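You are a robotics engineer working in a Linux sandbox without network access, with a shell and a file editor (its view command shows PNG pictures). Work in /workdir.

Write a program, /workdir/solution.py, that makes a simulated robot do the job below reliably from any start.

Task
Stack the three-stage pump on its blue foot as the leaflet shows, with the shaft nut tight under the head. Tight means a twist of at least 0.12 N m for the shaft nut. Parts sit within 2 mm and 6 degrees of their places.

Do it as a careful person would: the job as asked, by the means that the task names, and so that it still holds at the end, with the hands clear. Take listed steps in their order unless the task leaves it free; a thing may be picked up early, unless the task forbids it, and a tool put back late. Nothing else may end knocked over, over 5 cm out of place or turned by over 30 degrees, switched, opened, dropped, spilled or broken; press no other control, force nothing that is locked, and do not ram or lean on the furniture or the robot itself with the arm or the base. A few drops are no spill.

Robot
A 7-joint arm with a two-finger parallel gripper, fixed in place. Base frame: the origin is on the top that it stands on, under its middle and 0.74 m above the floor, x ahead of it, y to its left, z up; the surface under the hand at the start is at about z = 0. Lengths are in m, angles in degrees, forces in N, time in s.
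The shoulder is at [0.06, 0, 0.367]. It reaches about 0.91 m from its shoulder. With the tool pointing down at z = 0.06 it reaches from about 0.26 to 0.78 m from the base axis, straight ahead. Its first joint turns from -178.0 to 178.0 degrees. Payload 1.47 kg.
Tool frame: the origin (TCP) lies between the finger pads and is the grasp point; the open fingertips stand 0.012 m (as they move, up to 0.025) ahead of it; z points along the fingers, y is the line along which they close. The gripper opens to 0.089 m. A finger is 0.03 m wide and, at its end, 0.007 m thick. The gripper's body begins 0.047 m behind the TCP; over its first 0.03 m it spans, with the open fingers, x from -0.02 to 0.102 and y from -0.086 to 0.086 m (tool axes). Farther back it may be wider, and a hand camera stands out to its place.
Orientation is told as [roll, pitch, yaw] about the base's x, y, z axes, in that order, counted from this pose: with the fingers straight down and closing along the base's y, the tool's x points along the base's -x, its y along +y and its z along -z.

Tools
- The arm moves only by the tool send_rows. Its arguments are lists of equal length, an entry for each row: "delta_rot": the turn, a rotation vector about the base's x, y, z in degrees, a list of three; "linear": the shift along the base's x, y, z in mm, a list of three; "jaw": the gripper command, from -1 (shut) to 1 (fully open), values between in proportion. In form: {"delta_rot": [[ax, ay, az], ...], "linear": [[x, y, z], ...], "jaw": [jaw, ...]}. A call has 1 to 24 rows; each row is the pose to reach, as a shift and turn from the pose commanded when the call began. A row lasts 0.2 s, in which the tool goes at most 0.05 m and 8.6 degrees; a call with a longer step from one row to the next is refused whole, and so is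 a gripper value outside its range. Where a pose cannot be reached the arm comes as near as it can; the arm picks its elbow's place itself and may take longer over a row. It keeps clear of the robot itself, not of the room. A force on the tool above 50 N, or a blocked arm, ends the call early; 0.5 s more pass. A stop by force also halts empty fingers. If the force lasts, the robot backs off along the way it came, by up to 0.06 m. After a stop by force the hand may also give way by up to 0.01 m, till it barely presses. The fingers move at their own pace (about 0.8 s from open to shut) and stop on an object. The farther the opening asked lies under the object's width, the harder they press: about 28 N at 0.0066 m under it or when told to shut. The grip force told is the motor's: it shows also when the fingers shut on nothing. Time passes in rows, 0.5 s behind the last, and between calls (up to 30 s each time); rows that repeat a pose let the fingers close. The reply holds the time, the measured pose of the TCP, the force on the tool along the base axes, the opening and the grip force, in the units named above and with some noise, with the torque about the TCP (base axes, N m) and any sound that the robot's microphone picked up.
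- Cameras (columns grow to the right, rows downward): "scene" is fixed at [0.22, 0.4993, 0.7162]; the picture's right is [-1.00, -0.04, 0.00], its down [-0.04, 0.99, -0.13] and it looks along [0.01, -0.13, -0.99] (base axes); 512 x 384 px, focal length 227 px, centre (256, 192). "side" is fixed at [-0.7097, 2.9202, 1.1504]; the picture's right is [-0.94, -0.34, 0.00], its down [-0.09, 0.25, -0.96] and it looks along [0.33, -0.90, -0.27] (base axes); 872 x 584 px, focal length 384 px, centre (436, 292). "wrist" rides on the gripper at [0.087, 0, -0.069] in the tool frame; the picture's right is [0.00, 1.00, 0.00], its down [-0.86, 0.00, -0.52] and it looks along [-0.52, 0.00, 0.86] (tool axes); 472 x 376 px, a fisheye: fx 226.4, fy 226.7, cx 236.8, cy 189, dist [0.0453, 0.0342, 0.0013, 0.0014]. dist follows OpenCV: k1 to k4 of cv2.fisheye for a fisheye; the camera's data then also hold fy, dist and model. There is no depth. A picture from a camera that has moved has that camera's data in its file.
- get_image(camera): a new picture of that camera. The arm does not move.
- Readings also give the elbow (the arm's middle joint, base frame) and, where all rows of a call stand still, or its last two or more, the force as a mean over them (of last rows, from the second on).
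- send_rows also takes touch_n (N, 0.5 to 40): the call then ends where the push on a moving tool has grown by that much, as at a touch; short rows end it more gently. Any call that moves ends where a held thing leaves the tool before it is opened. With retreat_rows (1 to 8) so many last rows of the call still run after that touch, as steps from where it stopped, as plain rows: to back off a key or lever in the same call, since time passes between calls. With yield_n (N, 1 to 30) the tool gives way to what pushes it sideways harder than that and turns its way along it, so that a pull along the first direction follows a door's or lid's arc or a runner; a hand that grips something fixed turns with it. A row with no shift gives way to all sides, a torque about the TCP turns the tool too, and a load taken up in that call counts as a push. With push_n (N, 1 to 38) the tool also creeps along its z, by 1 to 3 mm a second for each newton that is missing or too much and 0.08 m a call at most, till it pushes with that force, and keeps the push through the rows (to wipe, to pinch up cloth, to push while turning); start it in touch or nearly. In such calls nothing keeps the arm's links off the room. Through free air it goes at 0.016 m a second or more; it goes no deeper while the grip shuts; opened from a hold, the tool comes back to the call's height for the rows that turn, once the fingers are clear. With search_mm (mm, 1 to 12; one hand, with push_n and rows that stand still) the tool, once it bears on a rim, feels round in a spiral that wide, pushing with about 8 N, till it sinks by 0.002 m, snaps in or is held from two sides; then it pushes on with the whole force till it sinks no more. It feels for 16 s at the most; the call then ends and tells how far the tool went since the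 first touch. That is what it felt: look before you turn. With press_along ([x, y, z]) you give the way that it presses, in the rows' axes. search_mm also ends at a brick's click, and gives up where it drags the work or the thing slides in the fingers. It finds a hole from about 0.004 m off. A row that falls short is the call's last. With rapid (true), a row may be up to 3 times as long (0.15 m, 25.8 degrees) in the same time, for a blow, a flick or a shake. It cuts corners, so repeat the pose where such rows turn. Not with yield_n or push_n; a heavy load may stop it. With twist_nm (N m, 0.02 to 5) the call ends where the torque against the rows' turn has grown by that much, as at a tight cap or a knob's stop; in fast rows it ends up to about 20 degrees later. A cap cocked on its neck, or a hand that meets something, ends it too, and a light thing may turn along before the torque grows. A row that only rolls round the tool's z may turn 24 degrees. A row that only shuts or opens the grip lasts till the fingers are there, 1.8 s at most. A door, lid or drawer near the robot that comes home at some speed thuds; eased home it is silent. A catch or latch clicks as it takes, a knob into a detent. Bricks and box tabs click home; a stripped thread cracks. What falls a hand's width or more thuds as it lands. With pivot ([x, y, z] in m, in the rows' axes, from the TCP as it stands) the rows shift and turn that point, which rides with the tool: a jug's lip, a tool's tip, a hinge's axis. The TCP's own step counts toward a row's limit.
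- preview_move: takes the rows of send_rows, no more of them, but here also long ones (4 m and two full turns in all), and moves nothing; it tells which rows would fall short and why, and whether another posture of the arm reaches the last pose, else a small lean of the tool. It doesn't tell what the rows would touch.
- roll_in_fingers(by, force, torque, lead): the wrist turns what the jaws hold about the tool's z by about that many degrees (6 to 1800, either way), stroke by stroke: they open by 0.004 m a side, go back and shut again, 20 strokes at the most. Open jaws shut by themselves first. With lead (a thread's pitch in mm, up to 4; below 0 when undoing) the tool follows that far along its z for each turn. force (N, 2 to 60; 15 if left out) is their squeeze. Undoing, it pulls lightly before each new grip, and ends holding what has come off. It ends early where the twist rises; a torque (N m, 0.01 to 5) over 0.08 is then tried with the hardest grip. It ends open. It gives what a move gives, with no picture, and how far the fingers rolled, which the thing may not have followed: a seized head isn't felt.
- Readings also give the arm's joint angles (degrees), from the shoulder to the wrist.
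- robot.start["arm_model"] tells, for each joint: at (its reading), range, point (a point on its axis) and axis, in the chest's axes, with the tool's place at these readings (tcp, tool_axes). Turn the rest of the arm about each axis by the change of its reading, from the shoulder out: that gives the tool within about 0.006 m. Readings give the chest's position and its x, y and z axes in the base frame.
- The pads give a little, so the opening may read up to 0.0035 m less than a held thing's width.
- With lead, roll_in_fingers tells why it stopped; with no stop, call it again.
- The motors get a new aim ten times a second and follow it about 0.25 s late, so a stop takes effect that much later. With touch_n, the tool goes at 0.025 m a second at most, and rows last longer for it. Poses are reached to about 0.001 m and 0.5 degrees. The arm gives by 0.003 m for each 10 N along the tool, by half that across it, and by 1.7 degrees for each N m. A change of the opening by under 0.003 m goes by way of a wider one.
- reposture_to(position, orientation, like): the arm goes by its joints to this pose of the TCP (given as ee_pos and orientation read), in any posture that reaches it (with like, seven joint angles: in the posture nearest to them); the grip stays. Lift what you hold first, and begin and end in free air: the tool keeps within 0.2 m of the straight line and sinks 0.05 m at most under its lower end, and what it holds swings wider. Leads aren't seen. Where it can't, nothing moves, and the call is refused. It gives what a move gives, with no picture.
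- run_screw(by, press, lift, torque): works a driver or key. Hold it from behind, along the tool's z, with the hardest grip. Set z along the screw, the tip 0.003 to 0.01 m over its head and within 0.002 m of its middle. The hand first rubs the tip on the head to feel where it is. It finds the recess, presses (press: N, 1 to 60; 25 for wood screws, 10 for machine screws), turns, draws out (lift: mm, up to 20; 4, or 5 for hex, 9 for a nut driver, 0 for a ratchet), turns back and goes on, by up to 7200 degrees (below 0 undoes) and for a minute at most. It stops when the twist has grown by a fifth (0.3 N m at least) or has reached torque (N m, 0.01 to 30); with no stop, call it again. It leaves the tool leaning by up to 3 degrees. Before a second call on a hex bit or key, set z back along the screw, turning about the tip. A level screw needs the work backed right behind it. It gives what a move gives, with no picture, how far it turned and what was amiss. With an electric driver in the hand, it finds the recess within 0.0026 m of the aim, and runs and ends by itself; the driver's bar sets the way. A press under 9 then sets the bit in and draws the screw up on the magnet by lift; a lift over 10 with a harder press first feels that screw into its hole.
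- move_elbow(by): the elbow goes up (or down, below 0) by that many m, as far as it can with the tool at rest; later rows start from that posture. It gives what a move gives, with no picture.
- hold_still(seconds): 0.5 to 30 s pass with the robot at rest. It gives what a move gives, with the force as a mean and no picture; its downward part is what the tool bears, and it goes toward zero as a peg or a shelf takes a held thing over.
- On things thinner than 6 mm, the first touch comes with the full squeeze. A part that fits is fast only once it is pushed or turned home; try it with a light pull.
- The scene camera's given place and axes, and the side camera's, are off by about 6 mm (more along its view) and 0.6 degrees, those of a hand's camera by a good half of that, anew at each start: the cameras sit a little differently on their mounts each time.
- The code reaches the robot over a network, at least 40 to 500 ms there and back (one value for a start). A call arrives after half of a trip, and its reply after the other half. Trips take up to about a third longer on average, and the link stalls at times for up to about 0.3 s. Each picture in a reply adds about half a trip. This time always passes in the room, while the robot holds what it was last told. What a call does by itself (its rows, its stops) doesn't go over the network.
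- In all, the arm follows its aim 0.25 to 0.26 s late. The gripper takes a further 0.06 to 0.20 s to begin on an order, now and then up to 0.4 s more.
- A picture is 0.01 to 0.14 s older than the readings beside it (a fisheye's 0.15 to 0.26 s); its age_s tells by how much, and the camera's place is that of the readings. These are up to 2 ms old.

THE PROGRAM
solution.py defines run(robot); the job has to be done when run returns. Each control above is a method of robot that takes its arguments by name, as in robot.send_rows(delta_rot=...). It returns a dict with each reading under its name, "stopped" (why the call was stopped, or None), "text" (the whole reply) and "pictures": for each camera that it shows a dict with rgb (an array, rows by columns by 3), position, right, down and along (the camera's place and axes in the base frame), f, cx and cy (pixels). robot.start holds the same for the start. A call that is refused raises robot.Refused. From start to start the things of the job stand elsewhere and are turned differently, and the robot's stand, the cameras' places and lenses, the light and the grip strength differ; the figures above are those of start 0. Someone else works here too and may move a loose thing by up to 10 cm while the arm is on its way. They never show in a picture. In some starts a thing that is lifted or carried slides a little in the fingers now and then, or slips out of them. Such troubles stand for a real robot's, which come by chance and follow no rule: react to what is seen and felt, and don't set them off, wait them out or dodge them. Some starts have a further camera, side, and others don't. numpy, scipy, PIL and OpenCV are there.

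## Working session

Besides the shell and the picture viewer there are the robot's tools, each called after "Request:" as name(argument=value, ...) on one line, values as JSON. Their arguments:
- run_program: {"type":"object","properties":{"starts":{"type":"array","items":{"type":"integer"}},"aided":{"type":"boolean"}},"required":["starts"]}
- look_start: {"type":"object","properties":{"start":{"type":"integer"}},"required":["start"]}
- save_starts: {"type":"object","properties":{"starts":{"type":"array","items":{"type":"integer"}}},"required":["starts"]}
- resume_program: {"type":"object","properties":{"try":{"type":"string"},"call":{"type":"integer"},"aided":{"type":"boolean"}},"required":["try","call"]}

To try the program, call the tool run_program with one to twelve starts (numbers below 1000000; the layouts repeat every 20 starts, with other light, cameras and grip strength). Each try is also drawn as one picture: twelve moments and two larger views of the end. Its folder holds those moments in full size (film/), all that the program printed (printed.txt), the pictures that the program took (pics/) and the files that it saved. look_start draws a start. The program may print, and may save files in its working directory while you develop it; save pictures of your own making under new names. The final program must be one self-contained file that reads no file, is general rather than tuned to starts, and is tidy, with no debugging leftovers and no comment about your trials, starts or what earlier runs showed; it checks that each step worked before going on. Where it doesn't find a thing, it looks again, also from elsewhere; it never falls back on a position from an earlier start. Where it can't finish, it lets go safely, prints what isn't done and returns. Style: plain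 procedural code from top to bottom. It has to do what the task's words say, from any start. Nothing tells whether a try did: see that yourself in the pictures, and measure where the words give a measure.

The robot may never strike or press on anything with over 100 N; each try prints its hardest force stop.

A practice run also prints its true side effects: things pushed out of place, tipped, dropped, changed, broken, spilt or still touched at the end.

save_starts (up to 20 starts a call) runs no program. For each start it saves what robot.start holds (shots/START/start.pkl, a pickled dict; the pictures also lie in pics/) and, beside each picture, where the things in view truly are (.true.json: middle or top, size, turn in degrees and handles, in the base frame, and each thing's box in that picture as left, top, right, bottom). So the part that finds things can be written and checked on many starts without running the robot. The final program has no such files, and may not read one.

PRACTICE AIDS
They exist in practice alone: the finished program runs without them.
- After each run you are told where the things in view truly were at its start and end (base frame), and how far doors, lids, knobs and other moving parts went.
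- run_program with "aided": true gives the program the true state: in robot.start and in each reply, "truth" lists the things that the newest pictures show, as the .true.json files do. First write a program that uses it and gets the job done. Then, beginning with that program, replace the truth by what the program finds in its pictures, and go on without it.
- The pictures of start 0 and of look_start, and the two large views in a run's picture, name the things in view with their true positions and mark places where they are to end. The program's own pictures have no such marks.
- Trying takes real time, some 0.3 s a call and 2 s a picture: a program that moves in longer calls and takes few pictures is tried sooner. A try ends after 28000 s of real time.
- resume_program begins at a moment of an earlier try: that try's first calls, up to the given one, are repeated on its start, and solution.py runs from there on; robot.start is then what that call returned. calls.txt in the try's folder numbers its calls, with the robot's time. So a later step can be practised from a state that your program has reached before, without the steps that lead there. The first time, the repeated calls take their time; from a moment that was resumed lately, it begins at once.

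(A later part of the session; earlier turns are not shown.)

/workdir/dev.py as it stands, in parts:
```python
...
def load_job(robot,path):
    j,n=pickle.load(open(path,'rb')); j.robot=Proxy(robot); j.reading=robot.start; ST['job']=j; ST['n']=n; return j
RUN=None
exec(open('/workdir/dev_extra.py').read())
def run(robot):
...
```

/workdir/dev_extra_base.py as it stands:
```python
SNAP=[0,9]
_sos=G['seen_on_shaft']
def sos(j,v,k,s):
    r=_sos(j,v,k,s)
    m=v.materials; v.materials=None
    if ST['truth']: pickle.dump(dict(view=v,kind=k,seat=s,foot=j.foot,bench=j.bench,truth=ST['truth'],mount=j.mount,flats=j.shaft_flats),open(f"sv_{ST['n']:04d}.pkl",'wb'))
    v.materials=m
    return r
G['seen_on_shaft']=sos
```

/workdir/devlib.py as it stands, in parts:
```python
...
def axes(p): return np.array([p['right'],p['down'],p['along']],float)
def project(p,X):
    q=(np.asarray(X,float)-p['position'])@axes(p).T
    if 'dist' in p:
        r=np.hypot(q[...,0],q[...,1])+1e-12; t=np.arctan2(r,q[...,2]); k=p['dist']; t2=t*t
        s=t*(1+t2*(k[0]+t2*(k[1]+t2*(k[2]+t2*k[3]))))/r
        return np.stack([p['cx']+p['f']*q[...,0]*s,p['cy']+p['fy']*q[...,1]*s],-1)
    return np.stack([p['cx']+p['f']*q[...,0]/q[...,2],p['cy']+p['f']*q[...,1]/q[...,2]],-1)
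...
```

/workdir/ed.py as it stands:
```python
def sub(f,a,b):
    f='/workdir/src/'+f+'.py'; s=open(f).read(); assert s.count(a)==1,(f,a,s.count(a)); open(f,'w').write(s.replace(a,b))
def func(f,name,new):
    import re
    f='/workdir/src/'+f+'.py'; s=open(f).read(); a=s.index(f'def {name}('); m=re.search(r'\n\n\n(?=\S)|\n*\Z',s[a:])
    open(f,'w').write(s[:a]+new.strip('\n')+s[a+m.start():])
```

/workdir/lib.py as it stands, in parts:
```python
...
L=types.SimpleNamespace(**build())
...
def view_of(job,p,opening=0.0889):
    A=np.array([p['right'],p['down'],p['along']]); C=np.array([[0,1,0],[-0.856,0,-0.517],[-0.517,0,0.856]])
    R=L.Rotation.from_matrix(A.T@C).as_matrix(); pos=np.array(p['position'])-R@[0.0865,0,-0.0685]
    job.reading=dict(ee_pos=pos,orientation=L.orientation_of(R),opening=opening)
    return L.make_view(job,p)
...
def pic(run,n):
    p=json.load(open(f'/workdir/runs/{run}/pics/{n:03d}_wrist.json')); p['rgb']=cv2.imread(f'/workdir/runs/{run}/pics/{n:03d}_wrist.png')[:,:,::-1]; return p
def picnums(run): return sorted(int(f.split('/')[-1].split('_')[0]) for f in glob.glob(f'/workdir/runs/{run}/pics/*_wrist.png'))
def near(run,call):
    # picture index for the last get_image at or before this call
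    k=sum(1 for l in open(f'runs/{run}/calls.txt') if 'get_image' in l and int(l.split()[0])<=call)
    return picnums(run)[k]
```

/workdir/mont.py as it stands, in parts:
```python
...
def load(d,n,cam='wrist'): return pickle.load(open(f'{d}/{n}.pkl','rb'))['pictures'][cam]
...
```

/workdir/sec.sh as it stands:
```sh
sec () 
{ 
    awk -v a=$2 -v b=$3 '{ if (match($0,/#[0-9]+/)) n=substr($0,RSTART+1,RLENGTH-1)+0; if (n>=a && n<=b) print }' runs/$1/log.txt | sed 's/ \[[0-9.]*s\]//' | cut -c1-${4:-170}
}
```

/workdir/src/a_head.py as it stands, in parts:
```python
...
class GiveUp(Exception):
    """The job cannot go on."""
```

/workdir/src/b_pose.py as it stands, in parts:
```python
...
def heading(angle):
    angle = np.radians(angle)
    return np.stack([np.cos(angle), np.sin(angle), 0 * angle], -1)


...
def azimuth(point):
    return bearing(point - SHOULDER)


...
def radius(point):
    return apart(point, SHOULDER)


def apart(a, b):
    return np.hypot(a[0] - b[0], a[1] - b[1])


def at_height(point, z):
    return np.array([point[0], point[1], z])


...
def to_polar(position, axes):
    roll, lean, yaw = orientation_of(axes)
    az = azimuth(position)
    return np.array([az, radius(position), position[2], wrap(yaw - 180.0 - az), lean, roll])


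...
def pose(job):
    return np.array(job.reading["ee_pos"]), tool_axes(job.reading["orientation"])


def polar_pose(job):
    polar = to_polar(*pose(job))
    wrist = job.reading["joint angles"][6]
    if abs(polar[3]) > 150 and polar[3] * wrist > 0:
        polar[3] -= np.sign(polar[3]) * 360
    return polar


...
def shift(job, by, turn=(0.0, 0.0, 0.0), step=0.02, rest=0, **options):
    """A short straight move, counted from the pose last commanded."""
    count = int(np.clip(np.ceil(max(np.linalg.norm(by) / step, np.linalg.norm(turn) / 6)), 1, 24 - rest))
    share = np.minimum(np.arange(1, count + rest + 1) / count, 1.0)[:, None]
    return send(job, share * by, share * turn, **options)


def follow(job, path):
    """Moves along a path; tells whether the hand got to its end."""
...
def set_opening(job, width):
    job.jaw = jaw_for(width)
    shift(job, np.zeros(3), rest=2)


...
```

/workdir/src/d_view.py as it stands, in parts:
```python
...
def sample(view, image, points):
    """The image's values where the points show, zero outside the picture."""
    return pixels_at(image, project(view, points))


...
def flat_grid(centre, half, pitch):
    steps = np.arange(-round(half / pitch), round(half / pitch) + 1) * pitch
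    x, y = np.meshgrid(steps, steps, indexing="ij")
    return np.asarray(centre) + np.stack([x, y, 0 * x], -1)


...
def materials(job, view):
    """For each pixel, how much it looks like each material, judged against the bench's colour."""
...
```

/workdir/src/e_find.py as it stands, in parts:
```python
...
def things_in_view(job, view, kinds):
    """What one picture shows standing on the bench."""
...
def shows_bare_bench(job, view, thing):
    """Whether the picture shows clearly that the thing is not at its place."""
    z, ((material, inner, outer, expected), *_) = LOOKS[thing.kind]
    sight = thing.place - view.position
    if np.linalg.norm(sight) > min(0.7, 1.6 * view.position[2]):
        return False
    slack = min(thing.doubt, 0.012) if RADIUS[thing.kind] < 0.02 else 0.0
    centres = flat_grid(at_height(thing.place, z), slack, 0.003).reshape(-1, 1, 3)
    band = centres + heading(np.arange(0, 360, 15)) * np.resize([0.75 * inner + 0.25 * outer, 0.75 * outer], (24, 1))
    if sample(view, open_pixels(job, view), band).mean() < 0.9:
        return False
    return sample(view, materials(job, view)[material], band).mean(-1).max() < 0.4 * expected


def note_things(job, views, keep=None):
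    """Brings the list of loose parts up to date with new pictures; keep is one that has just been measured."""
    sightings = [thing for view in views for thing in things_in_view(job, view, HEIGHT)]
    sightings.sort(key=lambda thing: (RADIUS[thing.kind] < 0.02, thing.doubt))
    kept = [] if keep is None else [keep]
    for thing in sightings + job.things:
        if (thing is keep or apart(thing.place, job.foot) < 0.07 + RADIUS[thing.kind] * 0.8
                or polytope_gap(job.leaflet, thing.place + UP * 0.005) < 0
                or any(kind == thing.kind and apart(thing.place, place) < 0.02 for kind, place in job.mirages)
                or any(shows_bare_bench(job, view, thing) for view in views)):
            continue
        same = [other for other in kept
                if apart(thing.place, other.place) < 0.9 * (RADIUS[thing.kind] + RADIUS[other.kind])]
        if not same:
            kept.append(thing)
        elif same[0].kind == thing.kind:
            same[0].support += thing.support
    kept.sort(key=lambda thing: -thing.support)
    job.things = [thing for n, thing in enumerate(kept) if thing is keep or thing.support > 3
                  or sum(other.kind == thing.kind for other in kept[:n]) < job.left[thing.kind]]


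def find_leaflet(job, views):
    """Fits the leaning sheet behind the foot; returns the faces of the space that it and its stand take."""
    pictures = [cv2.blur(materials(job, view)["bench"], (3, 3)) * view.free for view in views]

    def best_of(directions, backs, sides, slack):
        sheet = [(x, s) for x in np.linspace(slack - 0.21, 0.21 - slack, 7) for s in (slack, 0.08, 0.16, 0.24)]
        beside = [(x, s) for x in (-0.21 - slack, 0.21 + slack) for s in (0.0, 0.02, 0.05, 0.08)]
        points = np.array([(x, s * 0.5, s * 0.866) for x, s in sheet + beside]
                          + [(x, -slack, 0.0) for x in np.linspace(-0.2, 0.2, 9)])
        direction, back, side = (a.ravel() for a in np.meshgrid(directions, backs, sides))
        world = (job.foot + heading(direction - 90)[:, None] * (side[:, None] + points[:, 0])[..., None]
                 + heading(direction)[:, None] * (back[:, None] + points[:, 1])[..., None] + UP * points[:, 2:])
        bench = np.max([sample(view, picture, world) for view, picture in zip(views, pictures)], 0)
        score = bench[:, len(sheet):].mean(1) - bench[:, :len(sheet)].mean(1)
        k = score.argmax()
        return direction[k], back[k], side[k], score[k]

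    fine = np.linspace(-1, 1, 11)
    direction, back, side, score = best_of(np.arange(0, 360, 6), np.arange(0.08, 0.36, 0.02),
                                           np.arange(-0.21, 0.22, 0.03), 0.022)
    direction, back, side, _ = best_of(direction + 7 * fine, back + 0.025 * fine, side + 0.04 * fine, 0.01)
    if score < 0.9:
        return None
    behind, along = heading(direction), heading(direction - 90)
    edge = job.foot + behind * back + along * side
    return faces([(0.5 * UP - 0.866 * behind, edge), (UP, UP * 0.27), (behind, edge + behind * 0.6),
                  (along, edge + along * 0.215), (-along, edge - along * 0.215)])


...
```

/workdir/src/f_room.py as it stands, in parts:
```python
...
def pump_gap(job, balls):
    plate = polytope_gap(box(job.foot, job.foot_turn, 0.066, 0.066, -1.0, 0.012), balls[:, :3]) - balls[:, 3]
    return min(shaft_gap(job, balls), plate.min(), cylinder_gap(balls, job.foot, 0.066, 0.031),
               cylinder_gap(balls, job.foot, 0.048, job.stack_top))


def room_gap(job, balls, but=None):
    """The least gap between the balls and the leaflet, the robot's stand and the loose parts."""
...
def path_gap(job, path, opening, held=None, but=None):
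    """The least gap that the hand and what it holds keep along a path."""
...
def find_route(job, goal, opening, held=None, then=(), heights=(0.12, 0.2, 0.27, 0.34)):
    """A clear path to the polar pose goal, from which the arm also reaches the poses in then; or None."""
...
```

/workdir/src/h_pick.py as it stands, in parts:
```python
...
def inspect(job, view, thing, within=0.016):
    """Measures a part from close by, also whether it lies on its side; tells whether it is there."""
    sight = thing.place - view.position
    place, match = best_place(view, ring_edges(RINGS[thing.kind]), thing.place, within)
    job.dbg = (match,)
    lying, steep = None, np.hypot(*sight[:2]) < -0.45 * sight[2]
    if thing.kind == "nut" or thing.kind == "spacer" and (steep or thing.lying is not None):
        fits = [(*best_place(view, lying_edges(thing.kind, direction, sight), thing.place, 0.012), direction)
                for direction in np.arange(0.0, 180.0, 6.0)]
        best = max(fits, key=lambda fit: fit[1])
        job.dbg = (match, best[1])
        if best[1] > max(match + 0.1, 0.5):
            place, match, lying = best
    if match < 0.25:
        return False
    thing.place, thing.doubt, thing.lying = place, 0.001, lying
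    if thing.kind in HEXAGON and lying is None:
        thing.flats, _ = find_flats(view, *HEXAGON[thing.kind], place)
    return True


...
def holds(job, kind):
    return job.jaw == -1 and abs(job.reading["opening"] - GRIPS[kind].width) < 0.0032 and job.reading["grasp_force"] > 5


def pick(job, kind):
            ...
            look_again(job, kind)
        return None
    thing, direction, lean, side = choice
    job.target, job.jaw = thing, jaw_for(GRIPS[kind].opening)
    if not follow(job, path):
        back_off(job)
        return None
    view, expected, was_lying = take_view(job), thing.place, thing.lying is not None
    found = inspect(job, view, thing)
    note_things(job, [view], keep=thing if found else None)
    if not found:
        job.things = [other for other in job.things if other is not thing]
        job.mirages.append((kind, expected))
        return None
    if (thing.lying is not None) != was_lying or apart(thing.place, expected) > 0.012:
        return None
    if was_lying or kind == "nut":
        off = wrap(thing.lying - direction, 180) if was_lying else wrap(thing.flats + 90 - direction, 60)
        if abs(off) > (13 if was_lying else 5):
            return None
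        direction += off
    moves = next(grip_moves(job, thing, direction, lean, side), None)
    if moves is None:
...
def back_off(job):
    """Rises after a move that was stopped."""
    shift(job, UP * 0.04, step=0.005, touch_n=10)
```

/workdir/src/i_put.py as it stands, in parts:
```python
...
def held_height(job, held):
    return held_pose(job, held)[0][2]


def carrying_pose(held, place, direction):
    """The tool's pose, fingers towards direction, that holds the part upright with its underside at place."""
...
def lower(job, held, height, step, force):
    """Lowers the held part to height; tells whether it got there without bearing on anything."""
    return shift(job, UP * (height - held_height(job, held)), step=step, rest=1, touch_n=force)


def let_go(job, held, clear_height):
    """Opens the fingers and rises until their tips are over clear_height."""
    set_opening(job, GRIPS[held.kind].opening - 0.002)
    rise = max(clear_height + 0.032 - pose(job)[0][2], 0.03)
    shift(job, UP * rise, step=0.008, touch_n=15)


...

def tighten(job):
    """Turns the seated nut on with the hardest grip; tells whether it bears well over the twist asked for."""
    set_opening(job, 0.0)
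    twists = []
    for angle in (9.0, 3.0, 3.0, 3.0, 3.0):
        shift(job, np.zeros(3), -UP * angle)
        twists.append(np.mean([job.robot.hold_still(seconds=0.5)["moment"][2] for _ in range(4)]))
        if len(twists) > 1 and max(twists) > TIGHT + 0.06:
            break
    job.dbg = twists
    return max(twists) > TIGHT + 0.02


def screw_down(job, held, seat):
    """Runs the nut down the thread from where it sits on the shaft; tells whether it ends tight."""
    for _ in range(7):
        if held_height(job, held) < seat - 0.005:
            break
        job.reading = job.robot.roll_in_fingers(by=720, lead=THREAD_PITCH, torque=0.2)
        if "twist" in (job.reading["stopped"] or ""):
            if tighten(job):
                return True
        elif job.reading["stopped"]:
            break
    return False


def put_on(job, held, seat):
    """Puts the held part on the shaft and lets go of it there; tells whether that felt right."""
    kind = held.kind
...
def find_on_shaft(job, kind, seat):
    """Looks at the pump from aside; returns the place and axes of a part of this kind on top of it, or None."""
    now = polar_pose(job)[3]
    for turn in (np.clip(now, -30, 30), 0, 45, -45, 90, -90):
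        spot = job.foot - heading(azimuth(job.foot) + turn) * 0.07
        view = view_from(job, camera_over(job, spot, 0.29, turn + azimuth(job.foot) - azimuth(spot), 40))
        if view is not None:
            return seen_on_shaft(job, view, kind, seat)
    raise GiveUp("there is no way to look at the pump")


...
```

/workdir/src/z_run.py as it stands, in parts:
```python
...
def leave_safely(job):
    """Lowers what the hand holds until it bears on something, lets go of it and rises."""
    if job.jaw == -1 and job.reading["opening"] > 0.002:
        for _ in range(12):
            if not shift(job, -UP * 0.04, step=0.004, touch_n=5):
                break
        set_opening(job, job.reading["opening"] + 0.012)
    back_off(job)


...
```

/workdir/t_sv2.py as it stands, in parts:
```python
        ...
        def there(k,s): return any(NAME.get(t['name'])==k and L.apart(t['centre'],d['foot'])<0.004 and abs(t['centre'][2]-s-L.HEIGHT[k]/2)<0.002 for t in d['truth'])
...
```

```bash
cd /workdir; cp dev_extra_base.py dev_extra.py; python3 - <<'E'
from ed import *
func('i_put','tighten','''
def tighten(job):
    """Turns the seated nut on with the hardest grip till it forces the fingers apart; tells whether it is tight."""
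    set_opening(job, 0.0)
    twists, narrowest = [], job.reading["opening"]
    for _ in range(16):
        if not shift(job, np.zeros(3), -UP * 6.0):
            break
        twists.append(np.mean([job.robot.hold_still(seconds=0.5)["moment"][2] for _ in range(4)]))
        narrowest = min(narrowest, job.reading["opening"])
        job.dbg = twists + [narrowest * 1000, job.reading["opening"] * 1000]
        if narrowest < GRIPS["nut"].width + 0.0008 and job.reading["opening"] > narrowest + 0.0016:
            return max(twists) > TIGHT
    return False
''')
func('i_put','screw_down','''
def screw_down(job, held, seat):
    """Runs the nut down the thread from where it sits on the shaft; tells whether it ends tight."""
    for _ in range(8):
        job.reading = job.robot.roll_in_fingers(by=720, lead=THREAD_PITCH, torque=0.2)
        over_seat = held_height(job, held) - seat
        if not job.reading["stopped"]:
            if over_seat < -0.004:
                break
        elif over_seat > 0.004:
            job.reading = job.robot.roll_in_fingers(by=-360, lead=-THREAD_PITCH)
            break
        elif shift(job, UP * max(-over_seat, 0.0)) and tighten(job):
            return True
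    return False
''')
sub('i_put','''    now = polar_pose(job)[3]
    for turn in (np.clip(now, -30, 30), 0, 45, -45, 90, -90):''','''    now, lean = polar_pose(job)[3], np.interp(radius(job.foot), [0.33, 0.55], [10, 35])
    for turn in (np.clip(now, -30, 30), 0, 45, -45, 90, -90):''')
sub('i_put','azimuth(spot), 40))','azimuth(spot), lean))')
E
cat > t_lost.py <<'E'
from lib import *
import sys,re
run=sys.argv[1]; P=np.array([*eval(sys.argv[2]),0.])
j,n=pickle.load(open(f'runs/{run}/snap_0.pkl','rb')); j2,n2=pickle.load(open(f'runs/{run}/snap_noplan.pkl','rb'))
print([(t.kind,t.place.round(3),round(t.doubt,4),t.support) for t in j2.things if t.kind=='chamber'],j2.mirages)
for l in open(f'runs/{run}/log.txt'):
    m=re.search(r"#(\d+) .*inspect",l)
    if m and int(m.group(1))<n2:
        v=view_of(j,pic(run,near(run,int(m.group(1)))),0.03); had=[t for t in j.things if L.apart(t.place,P)<0.04]
        print(m.group(1),[(L.shows_bare_bench(j,v,t)) for t in had],[(t.kind,t.place.round(3)[:2]) for t in L.things_in_view(j,v,L.HEIGHT) if L.apart(t.place,P)<0.08])
E
python3 t_lost.py 022_start206 0.383,-0.224; python3 t_lost.py 022_start218 ' -0.088,0.367'
```

```text
[] []
55 [False] [('spacer', array([ 0.407, -0.188]))]
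86 [False] []
121 [False] []
149 [False] []
180 [False] []
187 [False] []
223 [False] []
254 [False] []
[] []
57 [False] []
88 [False] []
108 [False] []
144 [False] []
151 [False] []
181 [False] []
212 [False] [('chamber', array([-0.103,  0.372]))]
220 [False] [('chamber', array([-0.103,  0.375]))]
239 [False] [('chamber', array([-0.112,  0.371]))]
274 [False] []
302 [False] [('nut', array([-0.084,  0.387]))]
```

```bash
cd /workdir; python3 - <<'E'
from ed import *
sub('e_find','''    sightings.sort(key=lambda thing: (RADIUS[thing.kind] < 0.02, thing.doubt))
    kept = [] if keep is None else [keep]
    for thing in sightings + job.things:
''','''    ranked = [(thing.doubt, thing) for thing in sightings] + [(1.5 * thing.doubt, thing) for thing in job.things]
    kept = [] if keep is None else [keep]
    for _, thing in sorted(ranked, key=lambda entry: (RADIUS[entry[1].kind] < 0.02, entry[0])):
''')
sub('h_pick','''    found = inspect(job, view, thing)
    note_things(job, [view], keep=thing if found else None)
    if not found:
        job.things = [other for other in job.things if other is not thing]
        job.mirages.append((kind, expected))
        return None
''','''    if not inspect(job, view, thing):
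        forget(job, thing)
        job.mirages.append((kind, expected))
        note_things(job, [view])
        return None
    note_things(job, [view], keep=thing)
''')
sub('h_pick','''            job.things = [other for other in job.things if other is not thing]
            follow''','''            forget(job, thing)
            follow''')
sub('e_find','''def find_leaflet(''','''def forget(job, thing):
    job.things = [other for other in job.things if other is not thing]


def find_leaflet(''')
E
cp dev_extra_base.py dev_extra.py; cat >> dev_extra.py <<'E'
def tip_over(j,kind,lean,z,turn=0):
    "practice only: lays a part on its side"
    import types
    for _ in range(5):
        G['straighten'](j); h=G['pick'](j,kind)
        if h: break
    p=G['polar_pose'](j); l0=p[4]
    c=h.offset+h.axes[:,2]*0.008
    h.axes=G['leaning'](0.,-25 if l0>20 else 55).T; h.offset=c-h.axes[:,2]*0.012
    G['set_down'](j,h)
def RUN(robot):
    j=load_job(robot,'/workdir/runs/022_start205/snap_9.pkl')
    tip_over(j,'nut',0,0)
    j.things=[t for t in j.things if t is not j.target]; G['look_near'](j,'nut',j.target.place)
    G['fit_part'](j,'nut',0.119)
E
```

```text
(no output)
```

Request:
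resume_program(try="022_start205", call=316, aided=true)

```text
start 205: the program ran to its end; ended at 836 s after 164 calls; force stops 0; side effects: none; picture: runs/026_start205/film.png
truly, at the start (base frame, m): shaft spacer middle [0.553, 0.28, 0.008], turned -36.0 degrees; stage chamber middle [0.238, 0.275, 0.019], turned -155.0 degrees; stage impeller middle [0.486, 0.147, 0.008], turned -106.0 degrees; shaft spacer middle [0.418, 0.463, 0.008], turned -91.0 degrees; stage chamber middle [0.034, 0.303, 0.019], turned 73.0 degrees; stage impeller middle [0.742, 0.397, 0.008], turned 157.0 degrees; shaft spacer middle [0.482, 0.219, 0.008], turned -166.0 degrees; stage chamber middle [0.363, 0.17, 0.019], turned 88.0 degrees; stage impeller middle [0.564, 0.448, 0.008], turned -98.0 degrees; pump head middle [0.779, 0.168, 0.019], turned -85.0 degrees; shaft nut middle [0.346, 0.433, 0.008], turned -147.0 degrees
truly, at the end (base frame, m): stage chamber middle [0.435, 0.33, 0.079], turned -170.0 degrees; stage chamber middle [0.435, 0.33, 0.111], turned -24.0 degrees; stage impeller middle [0.435, 0.33, 0.111], turned 178.0 degrees; stage chamber middle [0.435, 0.33, 0.047], turned 100.0 degrees; pump head middle [0.779, 0.168, 0.019], turned -85.0 degrees; shaft nut middle [0.435, 0.33, 0.126], turned -141.0 degrees; leaflet middle [0.391, 0.645, 0.133], turned 1.0 degrees
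calls 480 previews 14
```

```bash
cd /workdir; . ./sec.sh; sec $(ls runs | tail -1) 0 2000 190 | grep -v 'settle\|reposture\|  pv \|STACK\|low_route' | head -50
```

```text
#317 t468 plan_grip ('nut', [346.1, 436.1], 'r', (0.52), 'turn', 0, (0, 0), 11)
#320 t473 inspect (True, 'nut', [0.75, 0.36], None, [346.0, 433.3], (33.3), 'TRUE [346.0, 433.0, 8.0] yaw -147.0 tilt 0', [13.1, 47.6, 45.8, 112.5, -51.2, 42.6, 33.7])
#320 t473 pick None
#324 t481 plan_grip ('nut', [346.0, 433.3], 'r', (0.52), 'turn', 7, (0, 0), 11)
#327 t485 inspect (True, 'nut', [0.83, 0.39], None, [346.2, 433.4], (34.3), 'TRUE [346.0, 433.0, 8.0] yaw -147.0 tilt 0', [54.0, 34.3, 2.6, 116.3, -3.0, 29.7, -4.3])
#334 t496 pick off [-0.2, 0.0, 28.0] centre [345.9, 432.8, 57.7] tiltvec [-0.5, 0.4] flats 34.8 w 0.0171
    #337 row 18: TOUCH [] [262.0, 382.4, 26.8] [-0.4, 0.4, 0.9] 0.0171
#337 t503 lower (False, 'for', -6.0, [-182.2, 66.3, 3.1])
#339 t508 set_down (True, [])
#343 t512 look_near [('nut', 0.254, 0.384, 1.0), ([0.254, 0.385, 0.009], 90)]
SNAP 9 call 343
#347 t518 plan_grip ('nut', [253.6, 383.6], 'r', (0.43), 'turn', 0, (0, 0), 11)
#350 t522 inspect (True, 'nut', [0.34, 0.38], None, [250.6, 388.8], (5.5), 'TRUE [254.0, 385.0, 9.0] yaw -145.0 tilt 90', [59.6, 23.4, 3.1, 136.5, -4.7, 20.5, 3.4])
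#350 t522 pick None
#351 t522 plan_grip ('nut', [250.6, 388.8], 'r', (0.43), 'turn', -28, (0, 0), 4)
#354 t526 inspect (True, 'nut', [0.31, 0.54], (126.0), [254.2, 384.7], (5.5), 'TRUE [254.0, 385.0, 9.0] yaw -145.0 tilt 90', [65.1, 23.7, -1.0, 135.9, 2.2, 20.4, 26.7])
#354 t526 pick None
#355 t526 plan_grip ('nut', [254.2, 384.7], 'r', (0.43), 'turn', 63, (45, 0), 18)
#358 t532 inspect (True, 'nut', [0.5, 0.73], (126.0), [258.4, 387.6], (5.5), 'TRUE [254.0, 385.0, 9.0] yaw -145.0 tilt 90', [-28.0, 67.6, 56.7, 140.2, -44.7, 13.9, -67.2])
#365 t542 pick off [-6.7, 0.0, 33.1] centre [255.8, 389.6, 55.9] tiltvec [30.7, -41.8] flats 5.6 w 0.0195
    #368 row 19: TOUCH [] [246.6, 413.4, 29.0] [0.6, -0.1, -0.1] 0.0195
#368 t550 lower (False, 'for', -6.0, [-182.7, 67.1, 0.2])
#370 t555 set_down (True, [])
#371 t555 plan_grip ('nut', [252.9, 395.5], 'r', (0.44), 'turn', 0, (0, 0), 10)
#374 t559 inspect (True, 'nut', [0.92, 0.45], None, [251.7, 400.9], (49.7), 'TRUE [251.0, 400.0, 8.0] yaw -71.0 tilt 0', [33.5, 28.0, 27.0, 133.4, -31.3, 24.2, 22.7])
#374 t559 pick None
#375 t559 plan_grip ('nut', [251.7, 400.9], 'r', (0.44), 'turn', 15, (0, 0), 3)
#378 t563 inspect (True, 'nut', [0.94, 0.39], None, [251.8, 400.5], (49.3), 'TRUE [251.0, 400.0, 8.0] yaw -71.0 tilt 0', [31.3, 29.6, 30.0, 131.6, -34.2, 26.4, 9.6])
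#384 t572 pick off [0.7, 0.0, 27.7] centre [252.0, 401.0, 57.8] tiltvec [-0.4, 0.5] flats 49.3 w 0.0165
#385 t572 plan_placing (0, 14)
    #388 row 11: TOUCH [] [434.5, 329.5, 155.4] [0.2, 0.5, 0.0] 0.0165
#388 t579 lower (False, 'for', 124.0, [-0.1, 0.6, 127.7])
    #389 roll_in_fingers {'by': 720, 'lead': 1.5, 'torque': 0.2} {'stopped': None, 'ee_pos': [0.435, 0.3297, 0.1537], 'opening': 0.0262, 'fingers rolled': 720.0, 'strokes': 6}
    #390 roll_in_fingers {'by': 720, 'lead': 1.5, 'torque': 0.2} {'stopped': None, 'ee_pos': [0.4353, 0.3295, 0.1514], 'opening': 0.0262, 'fingers rolled': 720.0, 'strokes': 6}
    #391 roll_in_fingers {'by': 720, 'lead': 1.5, 'torque': 0.2} {'stopped': None, 'ee_pos': [0.4359, 0.33, 0.1485], 'opening': 0.0262, 'fingers rolled': 720.0, 'strokes': 5}
    #392 roll_in_fingers {'by': 720, 'lead': 1.5, 'torque': 0.2} {'stopped': 'the twist at the wrist rose to the torque asked for', 'ee_pos': [0.4359, 0.3298, 0.1482], 'opening': 0.0262, 'fi
#474 t823 tighten (np.True_, [0.08, 0.1, 0.11, 0.16, 0.11, 0.12, 0.04, 0.03, -0.06, -0.04, -0.09, 0.1, 0.14, 0.18, 0.12, 0.11, 17.2, 19.2])
#474 t823 screw_down (True, [0.119])
#474 t823 put_on (True, [0.119])
#480 t836 seen_on_shaft (True, 'nut', True, [0.98, 0.83], [-0.3, 0.2, -0.6], (2.0), [([-0.1, 0.5, -0.5], 0, -141.0)])
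#480 t836 fit_part (False, ['nut', 0.119])
```

```bash
cd /workdir; python3 - <<'E'
from ed import *
func('i_put','tighten','''
def tighten(job):
    """Turns the seated nut on with the hardest grip till it forces the fingers apart; tells whether it is tight."""
    set_opening(job, 0.0)
    twists = []
    for _ in range(18):
        if not shift(job, np.zeros(3), -UP * 6.0):
            break
        twists.append(np.mean([job.robot.hold_still(seconds=0.5)["moment"][2] for _ in range(4)]))
        job.dbg = twists + [job.reading["opening"] * 1000]
        if max(twists) > TIGHT + 0.01 and job.reading["opening"] > GRIPS["nut"].width + 0.0016:
            return True
    return False
''')
sub('h_pick','if best[1] > max(match + 0.1, 0.5):','if best[1] > max(match, 0.33):')
E
python3 - <<'E'
s=open('/workdir/dev_extra.py').read()
s=s[:s.index('def RUN')]+'''def RUN(robot):
    j=load_job(robot,'/workdir/runs/022_start205/snap_0.pkl')
    for i in range(3):
        tip_over(j,'spacer',0,0)
    j.things=[t for t in j.things if t is not j.target]; G['look_near'](j,'spacer',j.target.place)
    G['fit_part'](j,'spacer',0.023)
'''
open('/workdir/dev_extra.py','w').write(s)
E
grep -h "inspect.*'nut'" runs/022*/log.txt | sed 's/.*nut., //' | cut -c1-14 | tr '\n' ' '; grep -h "inspect.*'spacer'" runs/022*/log.txt | sed 's/.*spacer., //' | cut -c1-13 | tr '\n' ' '
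```

```text
[1.31, 0.51],  [0.87, 0.45],  [0.93, 0.41],  [1.47, 0.57],  [1.01, 0.4], N [1.16, 0.45],  [0.78, 0.36],  [0.82, 0.4], N [0.86, 0.37],  [0.81, 0.4], N [1.11, 0.47],  [0.77, 0.38],  [0.8, 0.41], N [0.65, 0.35],  [0.81, 0.46],  [1.67, 0.62],  [0.82, 0.42],  [0.66, 0.36],  [1.14, 0.4], N [1.65, 0.58],  [0.57, 0.41], [0.57, 0.41], [0.54, 0.39], [0.52, 0.4],  [0.44, 0.37], [0.42, 0.38], [0.53, 0.37], [0.49, 0.36], [0.63, 0.44], [0.54, 0.45], [0.52, 0.38], [0.49, 0.37], [0.46, 0.4],  [0.56, 0.44], [0.61, 0.45], [0.62, 0.35], [0.53, 0.4],  [0.59, 0.4],  [0.56, 0.36], [0.08, 0.1],  [0.59, 0.38], [0.56, 0.39], [0.55, 0.36], [0.56, 0.47], [0.53, 0.42], [0.57, 0.44], [0.63, 0.4],  [0.58, 0.38], [0.45, 0.39], [0.71, 0.52], [0.67, 0.41], [0.71, 0.46], 
```

Request:
resume_program(try="022_start205", call=50, aided=true)

```text
start 205: the program crashed; ended at 143 s after 50 calls; force stops 0; side effects: none; picture: runs/027_start205/film.png
truly, at the start (base frame, m): shaft spacer middle [0.553, 0.28, 0.008], turned -36.0 degrees; stage chamber middle [0.238, 0.275, 0.019], turned -155.0 degrees; stage impeller middle [0.486, 0.147, 0.008], turned -106.0 degrees; shaft spacer middle [0.418, 0.463, 0.008], turned -91.0 degrees; stage chamber middle [0.034, 0.303, 0.019], turned 73.0 degrees; stage impeller middle [0.742, 0.397, 0.008], turned 157.0 degrees; shaft spacer middle [0.482, 0.219, 0.008], turned -166.0 degrees; stage chamber middle [0.363, 0.17, 0.019], turned 88.0 degrees; stage impeller middle [0.564, 0.448, 0.008], turned -98.0 degrees; pump head middle [0.779, 0.168, 0.019], turned -85.0 degrees; shaft nut middle [0.346, 0.433, 0.008], turned -147.0 degrees
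truly, at the end (base frame, m): shaft spacer middle [0.553, 0.28, 0.008], turned -36.0 degrees; stage chamber middle [0.238, 0.275, 0.019], turned -155.0 degrees; stage impeller middle [0.48, 0.145, 0.008], turned -104.0 degrees; shaft spacer middle [0.418, 0.463, 0.008], turned -91.0 degrees; stage chamber middle [0.034, 0.303, 0.019], turned 73.0 degrees; stage impeller middle [0.742, 0.397, 0.008], turned 157.0 degrees; shaft spacer middle [0.486, 0.124, 0.018], turned 109.0 degrees; stage chamber middle [0.363, 0.17, 0.019], turned 88.0 degrees; stage impeller middle [0.564, 0.448, 0.008], turned -98.0 degrees; pump head middle [0.779, 0.168, 0.019], turned -85.0 degrees; shaft nut middle [0.346, 0.433, 0.008], turned -147.0 degrees
Traceback (most recent call last):
  File "<string>", line 98, in run
  File "<string>", line 23, in RUN
  File "<string>", line 17, in tip_over
AttributeError: 'NoneType' object has no attribute 'offset'
```

```bash
cd /workdir; . ./sec.sh; sec $(ls runs | tail -1) 0 2000 165 | grep -v 'settle\|reposture\|  pv \|STACK\|low_route\|TOUCH\|lower\|pick None' | head -40
```

```text
#54 t78 plan_grip ('spacer', [484.0, 217.7], 'r', (0.48), 'turn', 0, (40, 0), 12)
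#57 t83 inspect (True, 'spacer', [0.55, 0.46], None, [482.3, 217.9], None, 'TRUE [482.0, 219.0, 8.0] yaw -166.0 tilt 0', [20.8, 38.0, 6.9, 149.8, 3.2, -47.6, -5.7])
#63 t92 pick off [-15.0, 0.0, 29.4] centre [481.3, 218.4, 57.1] tiltvec [0.0, 0.4] flats 60.0 w 0.0209
#68 t103 set_down (True, [])
#69 t103 plan_grip ('spacer', [483.0, 121.3], 'r', (0.44), 'turn', 0, (40, 0), 9)
#72 t107 inspect (True, 'spacer', [0.29, 0.95], (18.0), [489.4, 125.9], None, 'TRUE [490.0, 126.0, 18.0] yaw 107.0 tilt 90', [4.6, 37.6, 12.0, 156.1, 5.4, -53.2, -9.
#73 t107 plan_grip ('spacer', [489.4, 125.9], 'r', (0.45), 'turn', 2, (45, 0), 1)
#76 t110 inspect (True, 'spacer', [0.29, 0.93], (18.0), [489.1, 125.8], None, 'TRUE [490.0, 126.0, 18.0] yaw 107.0 tilt 90', [2.6, 43.3, 12.6, 154.6, 2.1, -61.9, -11
#79 t115 plan_grip ('spacer', [489.1, 125.8], 'r', (0.45), 'turn', 2, (45, 0), 1)
#82 t117 inspect (True, 'spacer', [0.34, 0.92], (18.0), [487.5, 124.2], None, 'TRUE [488.0, 125.0, 18.0] yaw 108.0 tilt 90', [2.9, 43.0, 12.4, 154.6, 2.1, -61.7, -11
#86 t123 plan_grip ('spacer', [487.5, 124.2], 'r', (0.45), 'turn', 2, (-20, 0), 9)
#89 t127 inspect (True, 'spacer', [0.36, 0.7], (18.0), [479.4, 121.3], None, 'TRUE [488.0, 125.0, 18.0] yaw 108.0 tilt 90', [25.7, 34.9, -10.0, 112.2, 6.8, 53.5, -6.
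#94 t133 plan_grip ('spacer', [479.4, 121.3], 'r', (0.44), 'turn', 2, (45, 0), 9)
#97 t137 inspect (True, 'spacer', [0.32, 1.1], (18.0), [487.1, 124.1], None, 'TRUE [488.0, 125.0, 18.0] yaw 108.0 tilt 90', [-2.0, 44.1, 16.1, 156.0, 2.2, -63.2, -14
```

```bash
cd /workdir; cat > t_x.py <<'E'
from lib import *
j,n=pickle.load(open('runs/022_start205/snap_0.pkl','rb'))
T=lambda:print([(t.kind[:3],*t.place[:2].round(3).tolist(),round(float(t.doubt),4),round(float(t.support),1)) for t in j.things])
T()
P=np.array([0.486,0.147,0])
for v in j.overview: print([(t.kind[:3],t.place[:2].round(3).tolist(),round(float(t.support),1)) for t in L.things_in_view(j,v,L.HEIGHT) if L.apart(t.place,P)<0.05],L.shows_bare_bench(j,v,L.SimpleNamespace(kind='impeller',place=P,doubt=0.005)),end=' ')
ns=picnums('027_start205'); print(ns)
v=view_of(j,pic('027_start205',ns[1]),0.036); L.note_things(j,[v]); T()
cv2.imwrite('tmp/m.png',np.hstack([v.lens['rgb'][:,:,::-1],np.dstack([L.materials(j,v)[k]*255 for k in('blue','bench','brass')]).astype(np.uint8)]))
E
python3 t_x.py
```

```text
[('spa', 0.484, 0.218, 0.0046, 12.8), ('nut', 0.345, 0.434, 0.0059, 12.0), ('spa', 0.418, 0.459, 0.0052, 11.0), ('spa', 0.554, 0.28, 0.0045, 10.0), ('imp', 0.74, 0.397, 0.0063, 9.0), ('cha', 0.23, 0.27, 0.0056, 8.0), ('hea', 0.778, 0.167, 0.0073, 8.0), ('imp', 0.563, 0.447, 0.0048, 7.8), ('cha', 0.36, 0.163, 0.0049, 7.0), ('cha', 0.037, 0.298, 0.0072, 3.0)]
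[] False [] True [('imp', [0.487, 0.146], 1.0)] False [('imp', [0.487, 0.146], 1.0)] False [('imp', [0.488, 0.146], 1.0)] False [('imp', [0.487, 0.149], 1.0)] False [] False [('imp', [0.488, 0.147], 1.0)] False [('imp', [0.486, 0.146], 1.0)] False [('imp', [0.486, 0.147], 1.0)] False [] False [] False [('imp', [0.487, 0.148], 1.0)] False [('imp', [0.487, 0.148], 1.0)] False [62, 70, 89, 93, 100, 108, 118]
[('spa', 0.482, 0.217, 0.0033, 13.8), ('spa', 0.42, 0.452, 0.0059, 12.0), ('nut', 0.345, 0.434, 0.0059, 12.0), ('spa', 0.553, 0.279, 0.003, 11.0), ('imp', 0.74, 0.397, 0.0063, 9.0), ('imp', 0.562, 0.441, 0.0068, 8.2), ('cha', 0.23, 0.27, 0.0056, 8.0), ('hea', 0.778, 0.167, 0.0073, 8.0), ('cha', 0.36, 0.163, 0.0049, 7.0), ('cha', 0.037, 0.298, 0.0072, 3.0)]
```

```bash
cd /workdir; cat > t_x.py <<'E'
from lib import *
import collections
j,n=pickle.load(open('runs/022_start205/snap_0.pkl','rb'))
v=j.overview[1]; P=np.array([0.486,0.147,0.007]); u,w=L.project(v,P).astype(int)
print(u,w,v.position.round(2),{k:round(float(L.sample(v,m,P+L.heading(np.arange(0,360,15))*0.022).mean()),2) for k,m in L.materials(j,v).items()})
cv2.imwrite('tmp/m.png',np.hstack([v.lens['rgb'][:,:,::-1],np.dstack([L.materials(j,v)[k]*255 for k in('blue','bench','brass')]).astype(np.uint8)]))
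for r in sorted(glob.glob('runs/022_start*')):
    j,n=pickle.load(open(r+'/snap_0.pkl','rb')); print(r[-3:],dict(collections.Counter(t.kind[:3] for t in j.things)),end='; ')
E
python3 t_x.py
```

```text
81 271 [ 0.45 -0.32  0.44] {'bench': 0.0, 'black': 0.0, 'blue': 0.0, 'brass': 0.14, 'grey': 0.86, 'steel': 0.86}
202 {'imp': 3, 'cha': 3, 'spa': 3, 'nut': 1, 'hea': 1}; 203 {'imp': 3, 'cha': 3, 'spa': 3, 'nut': 1, 'hea': 1}; 204 {'nut': 1, 'imp': 3, 'cha': 3, 'spa': 3, 'hea': 1}; 205 {'spa': 3, 'nut': 1, 'imp': 2, 'cha': 3, 'hea': 1}; 206 {'spa': 3, 'imp': 3, 'cha': 3, 'hea': 1, 'nut': 1}; 207 {'imp': 3, 'nut': 1, 'spa': 3, 'cha': 3, 'hea': 1}; 216 {'nut': 1, 'imp': 3, 'cha': 3, 'spa': 3, 'hea': 1}; 217 {'imp': 3, 'nut': 1, 'spa': 3, 'hea': 1, 'cha': 3}; 218 {'nut': 1, 'imp': 3, 'cha': 3, 'spa': 3, 'hea': 1}; 219 {'spa': 3, 'nut': 1, 'imp': 3, 'hea': 1, 'cha': 3}; 
```

View /workdir/tmp/m.png

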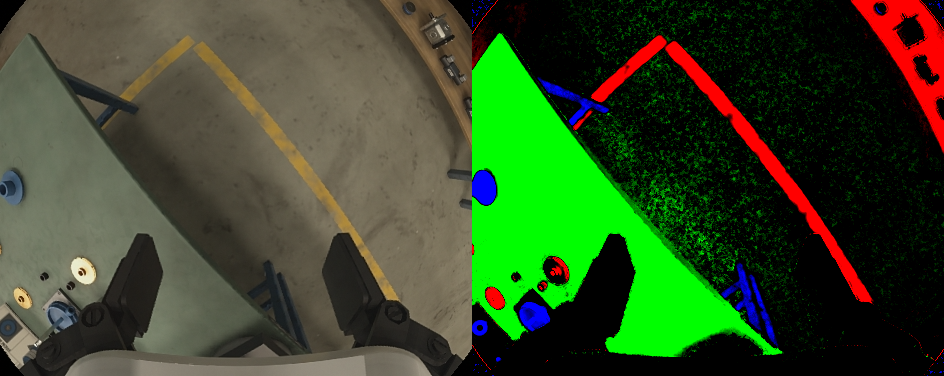

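```bash
cd /workdir; python3 - <<'E'
from ed import *
sub('e_find','''    return sample(view, materials(job, view)[material], band).mean(-1).max() < 0.4 * expected
''','''    shown = materials(job, view)
    return (sample(view, shown[material], band).mean(-1).max() < 0.4 * expected
            and sample(view, shown["bench"], band).mean() > 0.4)
''')
func('i_put','set_down','''
def free_spots(job, kind):
    """Easily reached spots of bare bench with room for a part, the nearest and barest first."""
    here, spots = pose(job)[0], []
    pictures = [materials(job, view)["bench"] * view.free for view in job.overview]
    for spot in (SHOULDER + heading(az) * r for az in np.arange(-80, 111, 5) for r in (0.42, 0.47, 0.52, 0.57)):
        ball = np.array([[*spot[:2], 0.02, RADIUS[kind]]])
        if room_gap(job, ball) > 0.04 and pump_gap(job, ball) > 0.08:
            patch = flat_grid(spot, 0.06, 0.015).reshape(-1, 3)
            bare = np.max([sample(view, picture, patch) for view, picture in zip(job.overview, pictures)], 0).mean()
            if bare > 0.8:
                spots.append((apart(spot, here) + 2 * (1 - bare), spot))
    return [spot for _, spot in sorted(spots, key=lambda entry: entry[0])]


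def set_down(job, held):
    """Stands the held part on a free spot of the bench; tells whether it got there."""
    shape, taken = GRIPS[held.kind], []
    for spot in free_spots(job, held.kind):
        if any(apart(spot, other) < 0.1 for other in taken):
            continue
        for turn in (np.clip(polar_pose(job)[3], -45, 45), 0, 60, -60):
            over, down = (to_polar(*carrying_pose(held, at_height(spot, z), azimuth(spot) + turn)) for z in (0.05, 0.0))
            if path_gap(job, np.array([over, down]), shape.opening, held) < 0.008:
                continue
            path = find_route(job, over, shape.width, held, then=[down], heights=(over[2], 0.2, 0.3))
            if path is None:
                continue
            if follow(job, path):
                lower(job, held, -0.006, 0.003, 5)
            if not holds(job, held.kind):
                return False
            if held_height(job, held) < 0.0065:
                let_go(job, held, 0.055)
                job.target = SimpleNamespace(kind=held.kind, place=spot, flats=None, lying=None, support=9.0, doubt=0.004)
                job.things.append(job.target)
                return True
            back_off(job)
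            taken.append(spot)
            break
    raise GiveUp(f"there is no free spot for the {held.kind}")
''')
s=open('dev_extra.py').read()
s=s.replace("    for i in range(3):\n","    j.things=[]; G['note_things'](j,j.overview)\n    for i in range(3):\n")
s=s.replace("        if h: break\n","        if h and h.askew: G['set_down'](j,h)\n        elif h: break\n").replace('range(5)','range(12)')
open('dev_extra.py','w').write(s)
E
```

```text
(no output)
```

Request:
resume_program(try="022_start205", call=50, aided=true)

```text
start 205: the program ran to its end; ended at 283 s after 130 calls; force stops 0; side effects: none; picture: runs/028_start205/film.png
truly, at the start (base frame, m): shaft spacer middle [0.553, 0.28, 0.008], turned -36.0 degrees; stage chamber middle [0.238, 0.275, 0.019], turned -155.0 degrees; stage impeller middle [0.486, 0.147, 0.008], turned -106.0 degrees; shaft spacer middle [0.418, 0.463, 0.008], turned -91.0 degrees; stage chamber middle [0.034, 0.303, 0.019], turned 73.0 degrees; stage impeller middle [0.742, 0.397, 0.008], turned 157.0 degrees; shaft spacer middle [0.482, 0.219, 0.008], turned -166.0 degrees; stage chamber middle [0.363, 0.17, 0.019], turned 88.0 degrees; stage impeller middle [0.564, 0.448, 0.008], turned -98.0 degrees; pump head middle [0.779, 0.168, 0.019], turned -85.0 degrees; shaft nut middle [0.346, 0.433, 0.008], turned -147.0 degrees
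truly, at the end (base frame, m): shaft spacer middle [0.605, 0.194, 0.011], turned -70.0 degrees; stage chamber middle [0.238, 0.275, 0.019], turned -155.0 degrees; stage impeller middle [0.486, 0.147, 0.008], turned -106.0 degrees; shaft spacer middle [0.435, 0.33, 0.031], turned -103.0 degrees; stage chamber middle [0.034, 0.303, 0.019], turned 73.0 degrees; stage impeller middle [0.742, 0.397, 0.008], turned 157.0 degrees; shaft spacer middle [0.482, 0.219, 0.008], turned -166.0 degrees; stage chamber middle [0.363, 0.17, 0.019], turned 88.0 degrees; stage impeller middle [0.564, 0.448, 0.008], turned -98.0 degrees; pump head middle [0.779, 0.168, 0.019], turned -85.0 degrees; shaft nut middle [0.346, 0.433, 0.008], turned -147.0 degrees; leaflet middle [0.391, 0.645, 0.133], turned 1.0 degrees
calls 180 previews 20
```

```bash
cd /workdir; . ./sec.sh; sec $(ls runs | tail -1) 0 2000 150 | grep -v 'settle\|reposture\|  pv \|STACK\|low_route\|TOUCH\|pick \|plan_grip' | sed "s/'spacer', //" | head -40
```

```text
#57 t87 inspect (True, [0.57, 0.44], None, [552.6, 278.9], None, 'TRUE [553.0, 280.0, 8.0] yaw -36.0 tilt 0', [24.2, 41.9, 6.4, 133.0, 4.8, 
#67 t105 lower (False, 'for', -6.0, [161.5, -134.2, 1.3])
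#69 t110 set_down (True, [])
#73 t114 inspect (True, [0.26, 0.92], (18.0), [602.0, 199.7], None, 'TRUE [603.0, 200.0, 11.0] yaw -70.0 tilt 90', [14.3, 41.9, 7.5, 132.3, 
#77 t117 inspect (True, [0.26, 0.93], (18.0), [602.2, 199.6], None, 'TRUE [603.0, 200.0, 11.0] yaw -70.0 tilt 90', [15.6, 45.7, 7.6, 131.3, 
#85 t133 lower (False, 'for', -6.0, [161.8, -134.1, -0.1])
#87 t138 set_down (True, [])
#91 t142 inspect (True, [0.54, 0.46], None, [599.4, 195.9], None, 'TRUE [600.0, 196.0, 8.0] yaw -85.0 tilt 180', [10.2, 42.3, 12.4, 132.1, 1
#101 t160 lower (False, 'for', -6.0, [161.6, -134.8, 1.4])
#103 t165 set_down (True, [])
#107 t169 inspect (True, [0.27, 0.99], (18.0), [605.5, 194.7], None, 'TRUE [606.0, 195.0, 11.0] yaw -71.0 tilt 90', [6.8, 43.2, 16.4, 132.0,
#111 t172 inspect (True, [0.26, 0.89], (18.0), [605.4, 194.9], None, 'TRUE [606.0, 195.0, 11.0] yaw -71.0 tilt 90', [6.4, 46.9, 17.4, 130.7,
#120 t188 lower (False, 'for', -6.0, [162.0, -134.2, 0.5])
#122 t193 set_down (True, [])
#126 t197 inspect (True, [0.56, 0.44], None, [601.4, 196.1], None, 'TRUE [601.0, 197.0, 8.0] yaw -68.0 tilt 0', [0.4, 45.2, 25.5, 130.7, 22.
#136 t214 lower (False, 'for', -6.0, [161.8, -133.7, 1.0])
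#138 t219 set_down (True, [])
#150 t231 look_near [('spa', 0.418, 0.46, 15.0), ('spa', 0.483, 0.218, 14.8), ('spa', 0.27, 0.233, 1.0), ([0.605, 0.194, 0.011], 90), ([0.418, 0.463, 
SNAP 0 call 150
#157 t241 inspect (True, [0.51, 0.41], None, [417.5, 461.6], None, 'TRUE [418.0, 463.0, 8.0] yaw -91.0 tilt 0', [59.1, 42.6, -9.1, 129.7, -8
#163 t249 plan_placing (0, 9)
   reckoned [434.1, 330.0, 154.5]
#166 t253 check_held (True, 0.92, 'off [-14.0, 0.8, 28.4] centre [434.9, 329.6, 155.2] tiltvec [0.3, 2.2] flats 48.9 w 0.0209', 'TRUE [435.0, 330.0, 1
#170 t260 lower (False, 'for', 108.0, [1.2, 0.5, 115.8])
#171 t265 wriggle ([0.1, 0.1, 77.9], [0.8, -0.2, 0.5])
#172 t269 lower (True, 'for', 32.0, [-0.2, -0.5, 32.1])
#173 t271 lower (False, 'for', 20.0, [0.3, -0.2, 23.9])
#173 t271 slide_on (True, [0.023, (41.299)])
#174 t273 put_on (True, [0.023])
#180 t283 seen_on_shaft (True, True, [0.75, 0.0], [0.0, 0.0, 0.0], 0, [([-0.1, 0.5, 0.0], 0, -103.0)])
#180 t283 fit_part (False, [0.023])
```

```bash
cd /workdir; grep -n 'get_image' runs/028_start205/calls.txt | tail -7 | cut -c1-60; cat > t_x.py <<'E'
from lib import *
j,n=pickle.load(open('runs/028_start205/snap_0.pkl','rb'))
ns=picnums('028_start205'); print(ns[-8:])
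P=np.array([0.605,0.194,0.008]); tiles=[]
for k in ns[-6:-3]:
    v=view_of(j,pic('028_start205',k),0.034); u,w=L.project(v,P).astype(int); M=L.materials(j,v)
    g=L.flat_grid(P,0.025,0.001); d=np.linalg.norm(g-P,axis=-1)
    print(k,v.position.round(2),[ (m,round(float(L.sample(v,M[m],g)[(d>a)&(d<b)].mean()),2)) for m,a,b in(('black',.004,.011),('grey',.004,.011),('bench',.004,.011),('bench',.018,.025))])
    im=np.vstack([v.lens['rgb'][w-25:w+25,u-25:u+25,::-1],np.dstack([M[k]*255 for k in('black','bench','steel')]).astype(np.uint8)[w-25:w+25,u-25:u+25]])
    tiles.append(cv2.resize(im,None,fx=4,fy=4,interpolation=cv2.INTER_NEAREST))
cv2.imwrite('tmp/m.png',np.hstack(tiles))
E
python3 t_x.py
```

```text
126:126 197.2 s get_image
142:142 223.6 s get_image
146:146 227.7 s get_image
150:150 231.5 s get_image
157:157 241.2 s get_image
166:166 253.4 s get_image
180:180 283.0 s get_image
[137, 155, 173, 177, 182, 189, 199, 215]
173 [0.6 0.2 0.3] [('black', 0.67), ('grey', 0.5), ('bench', 0.19), ('bench', 1.0)]
177 [0.6 0.2 0.4] [('black', 0.63), ('grey', 0.56), ('bench', 0.21), ('bench', 1.0)]
182 [0.59 0.2  0.33] [('black', 0.73), ('grey', 0.49), ('bench', 0.18), ('bench', 1.0)]
```

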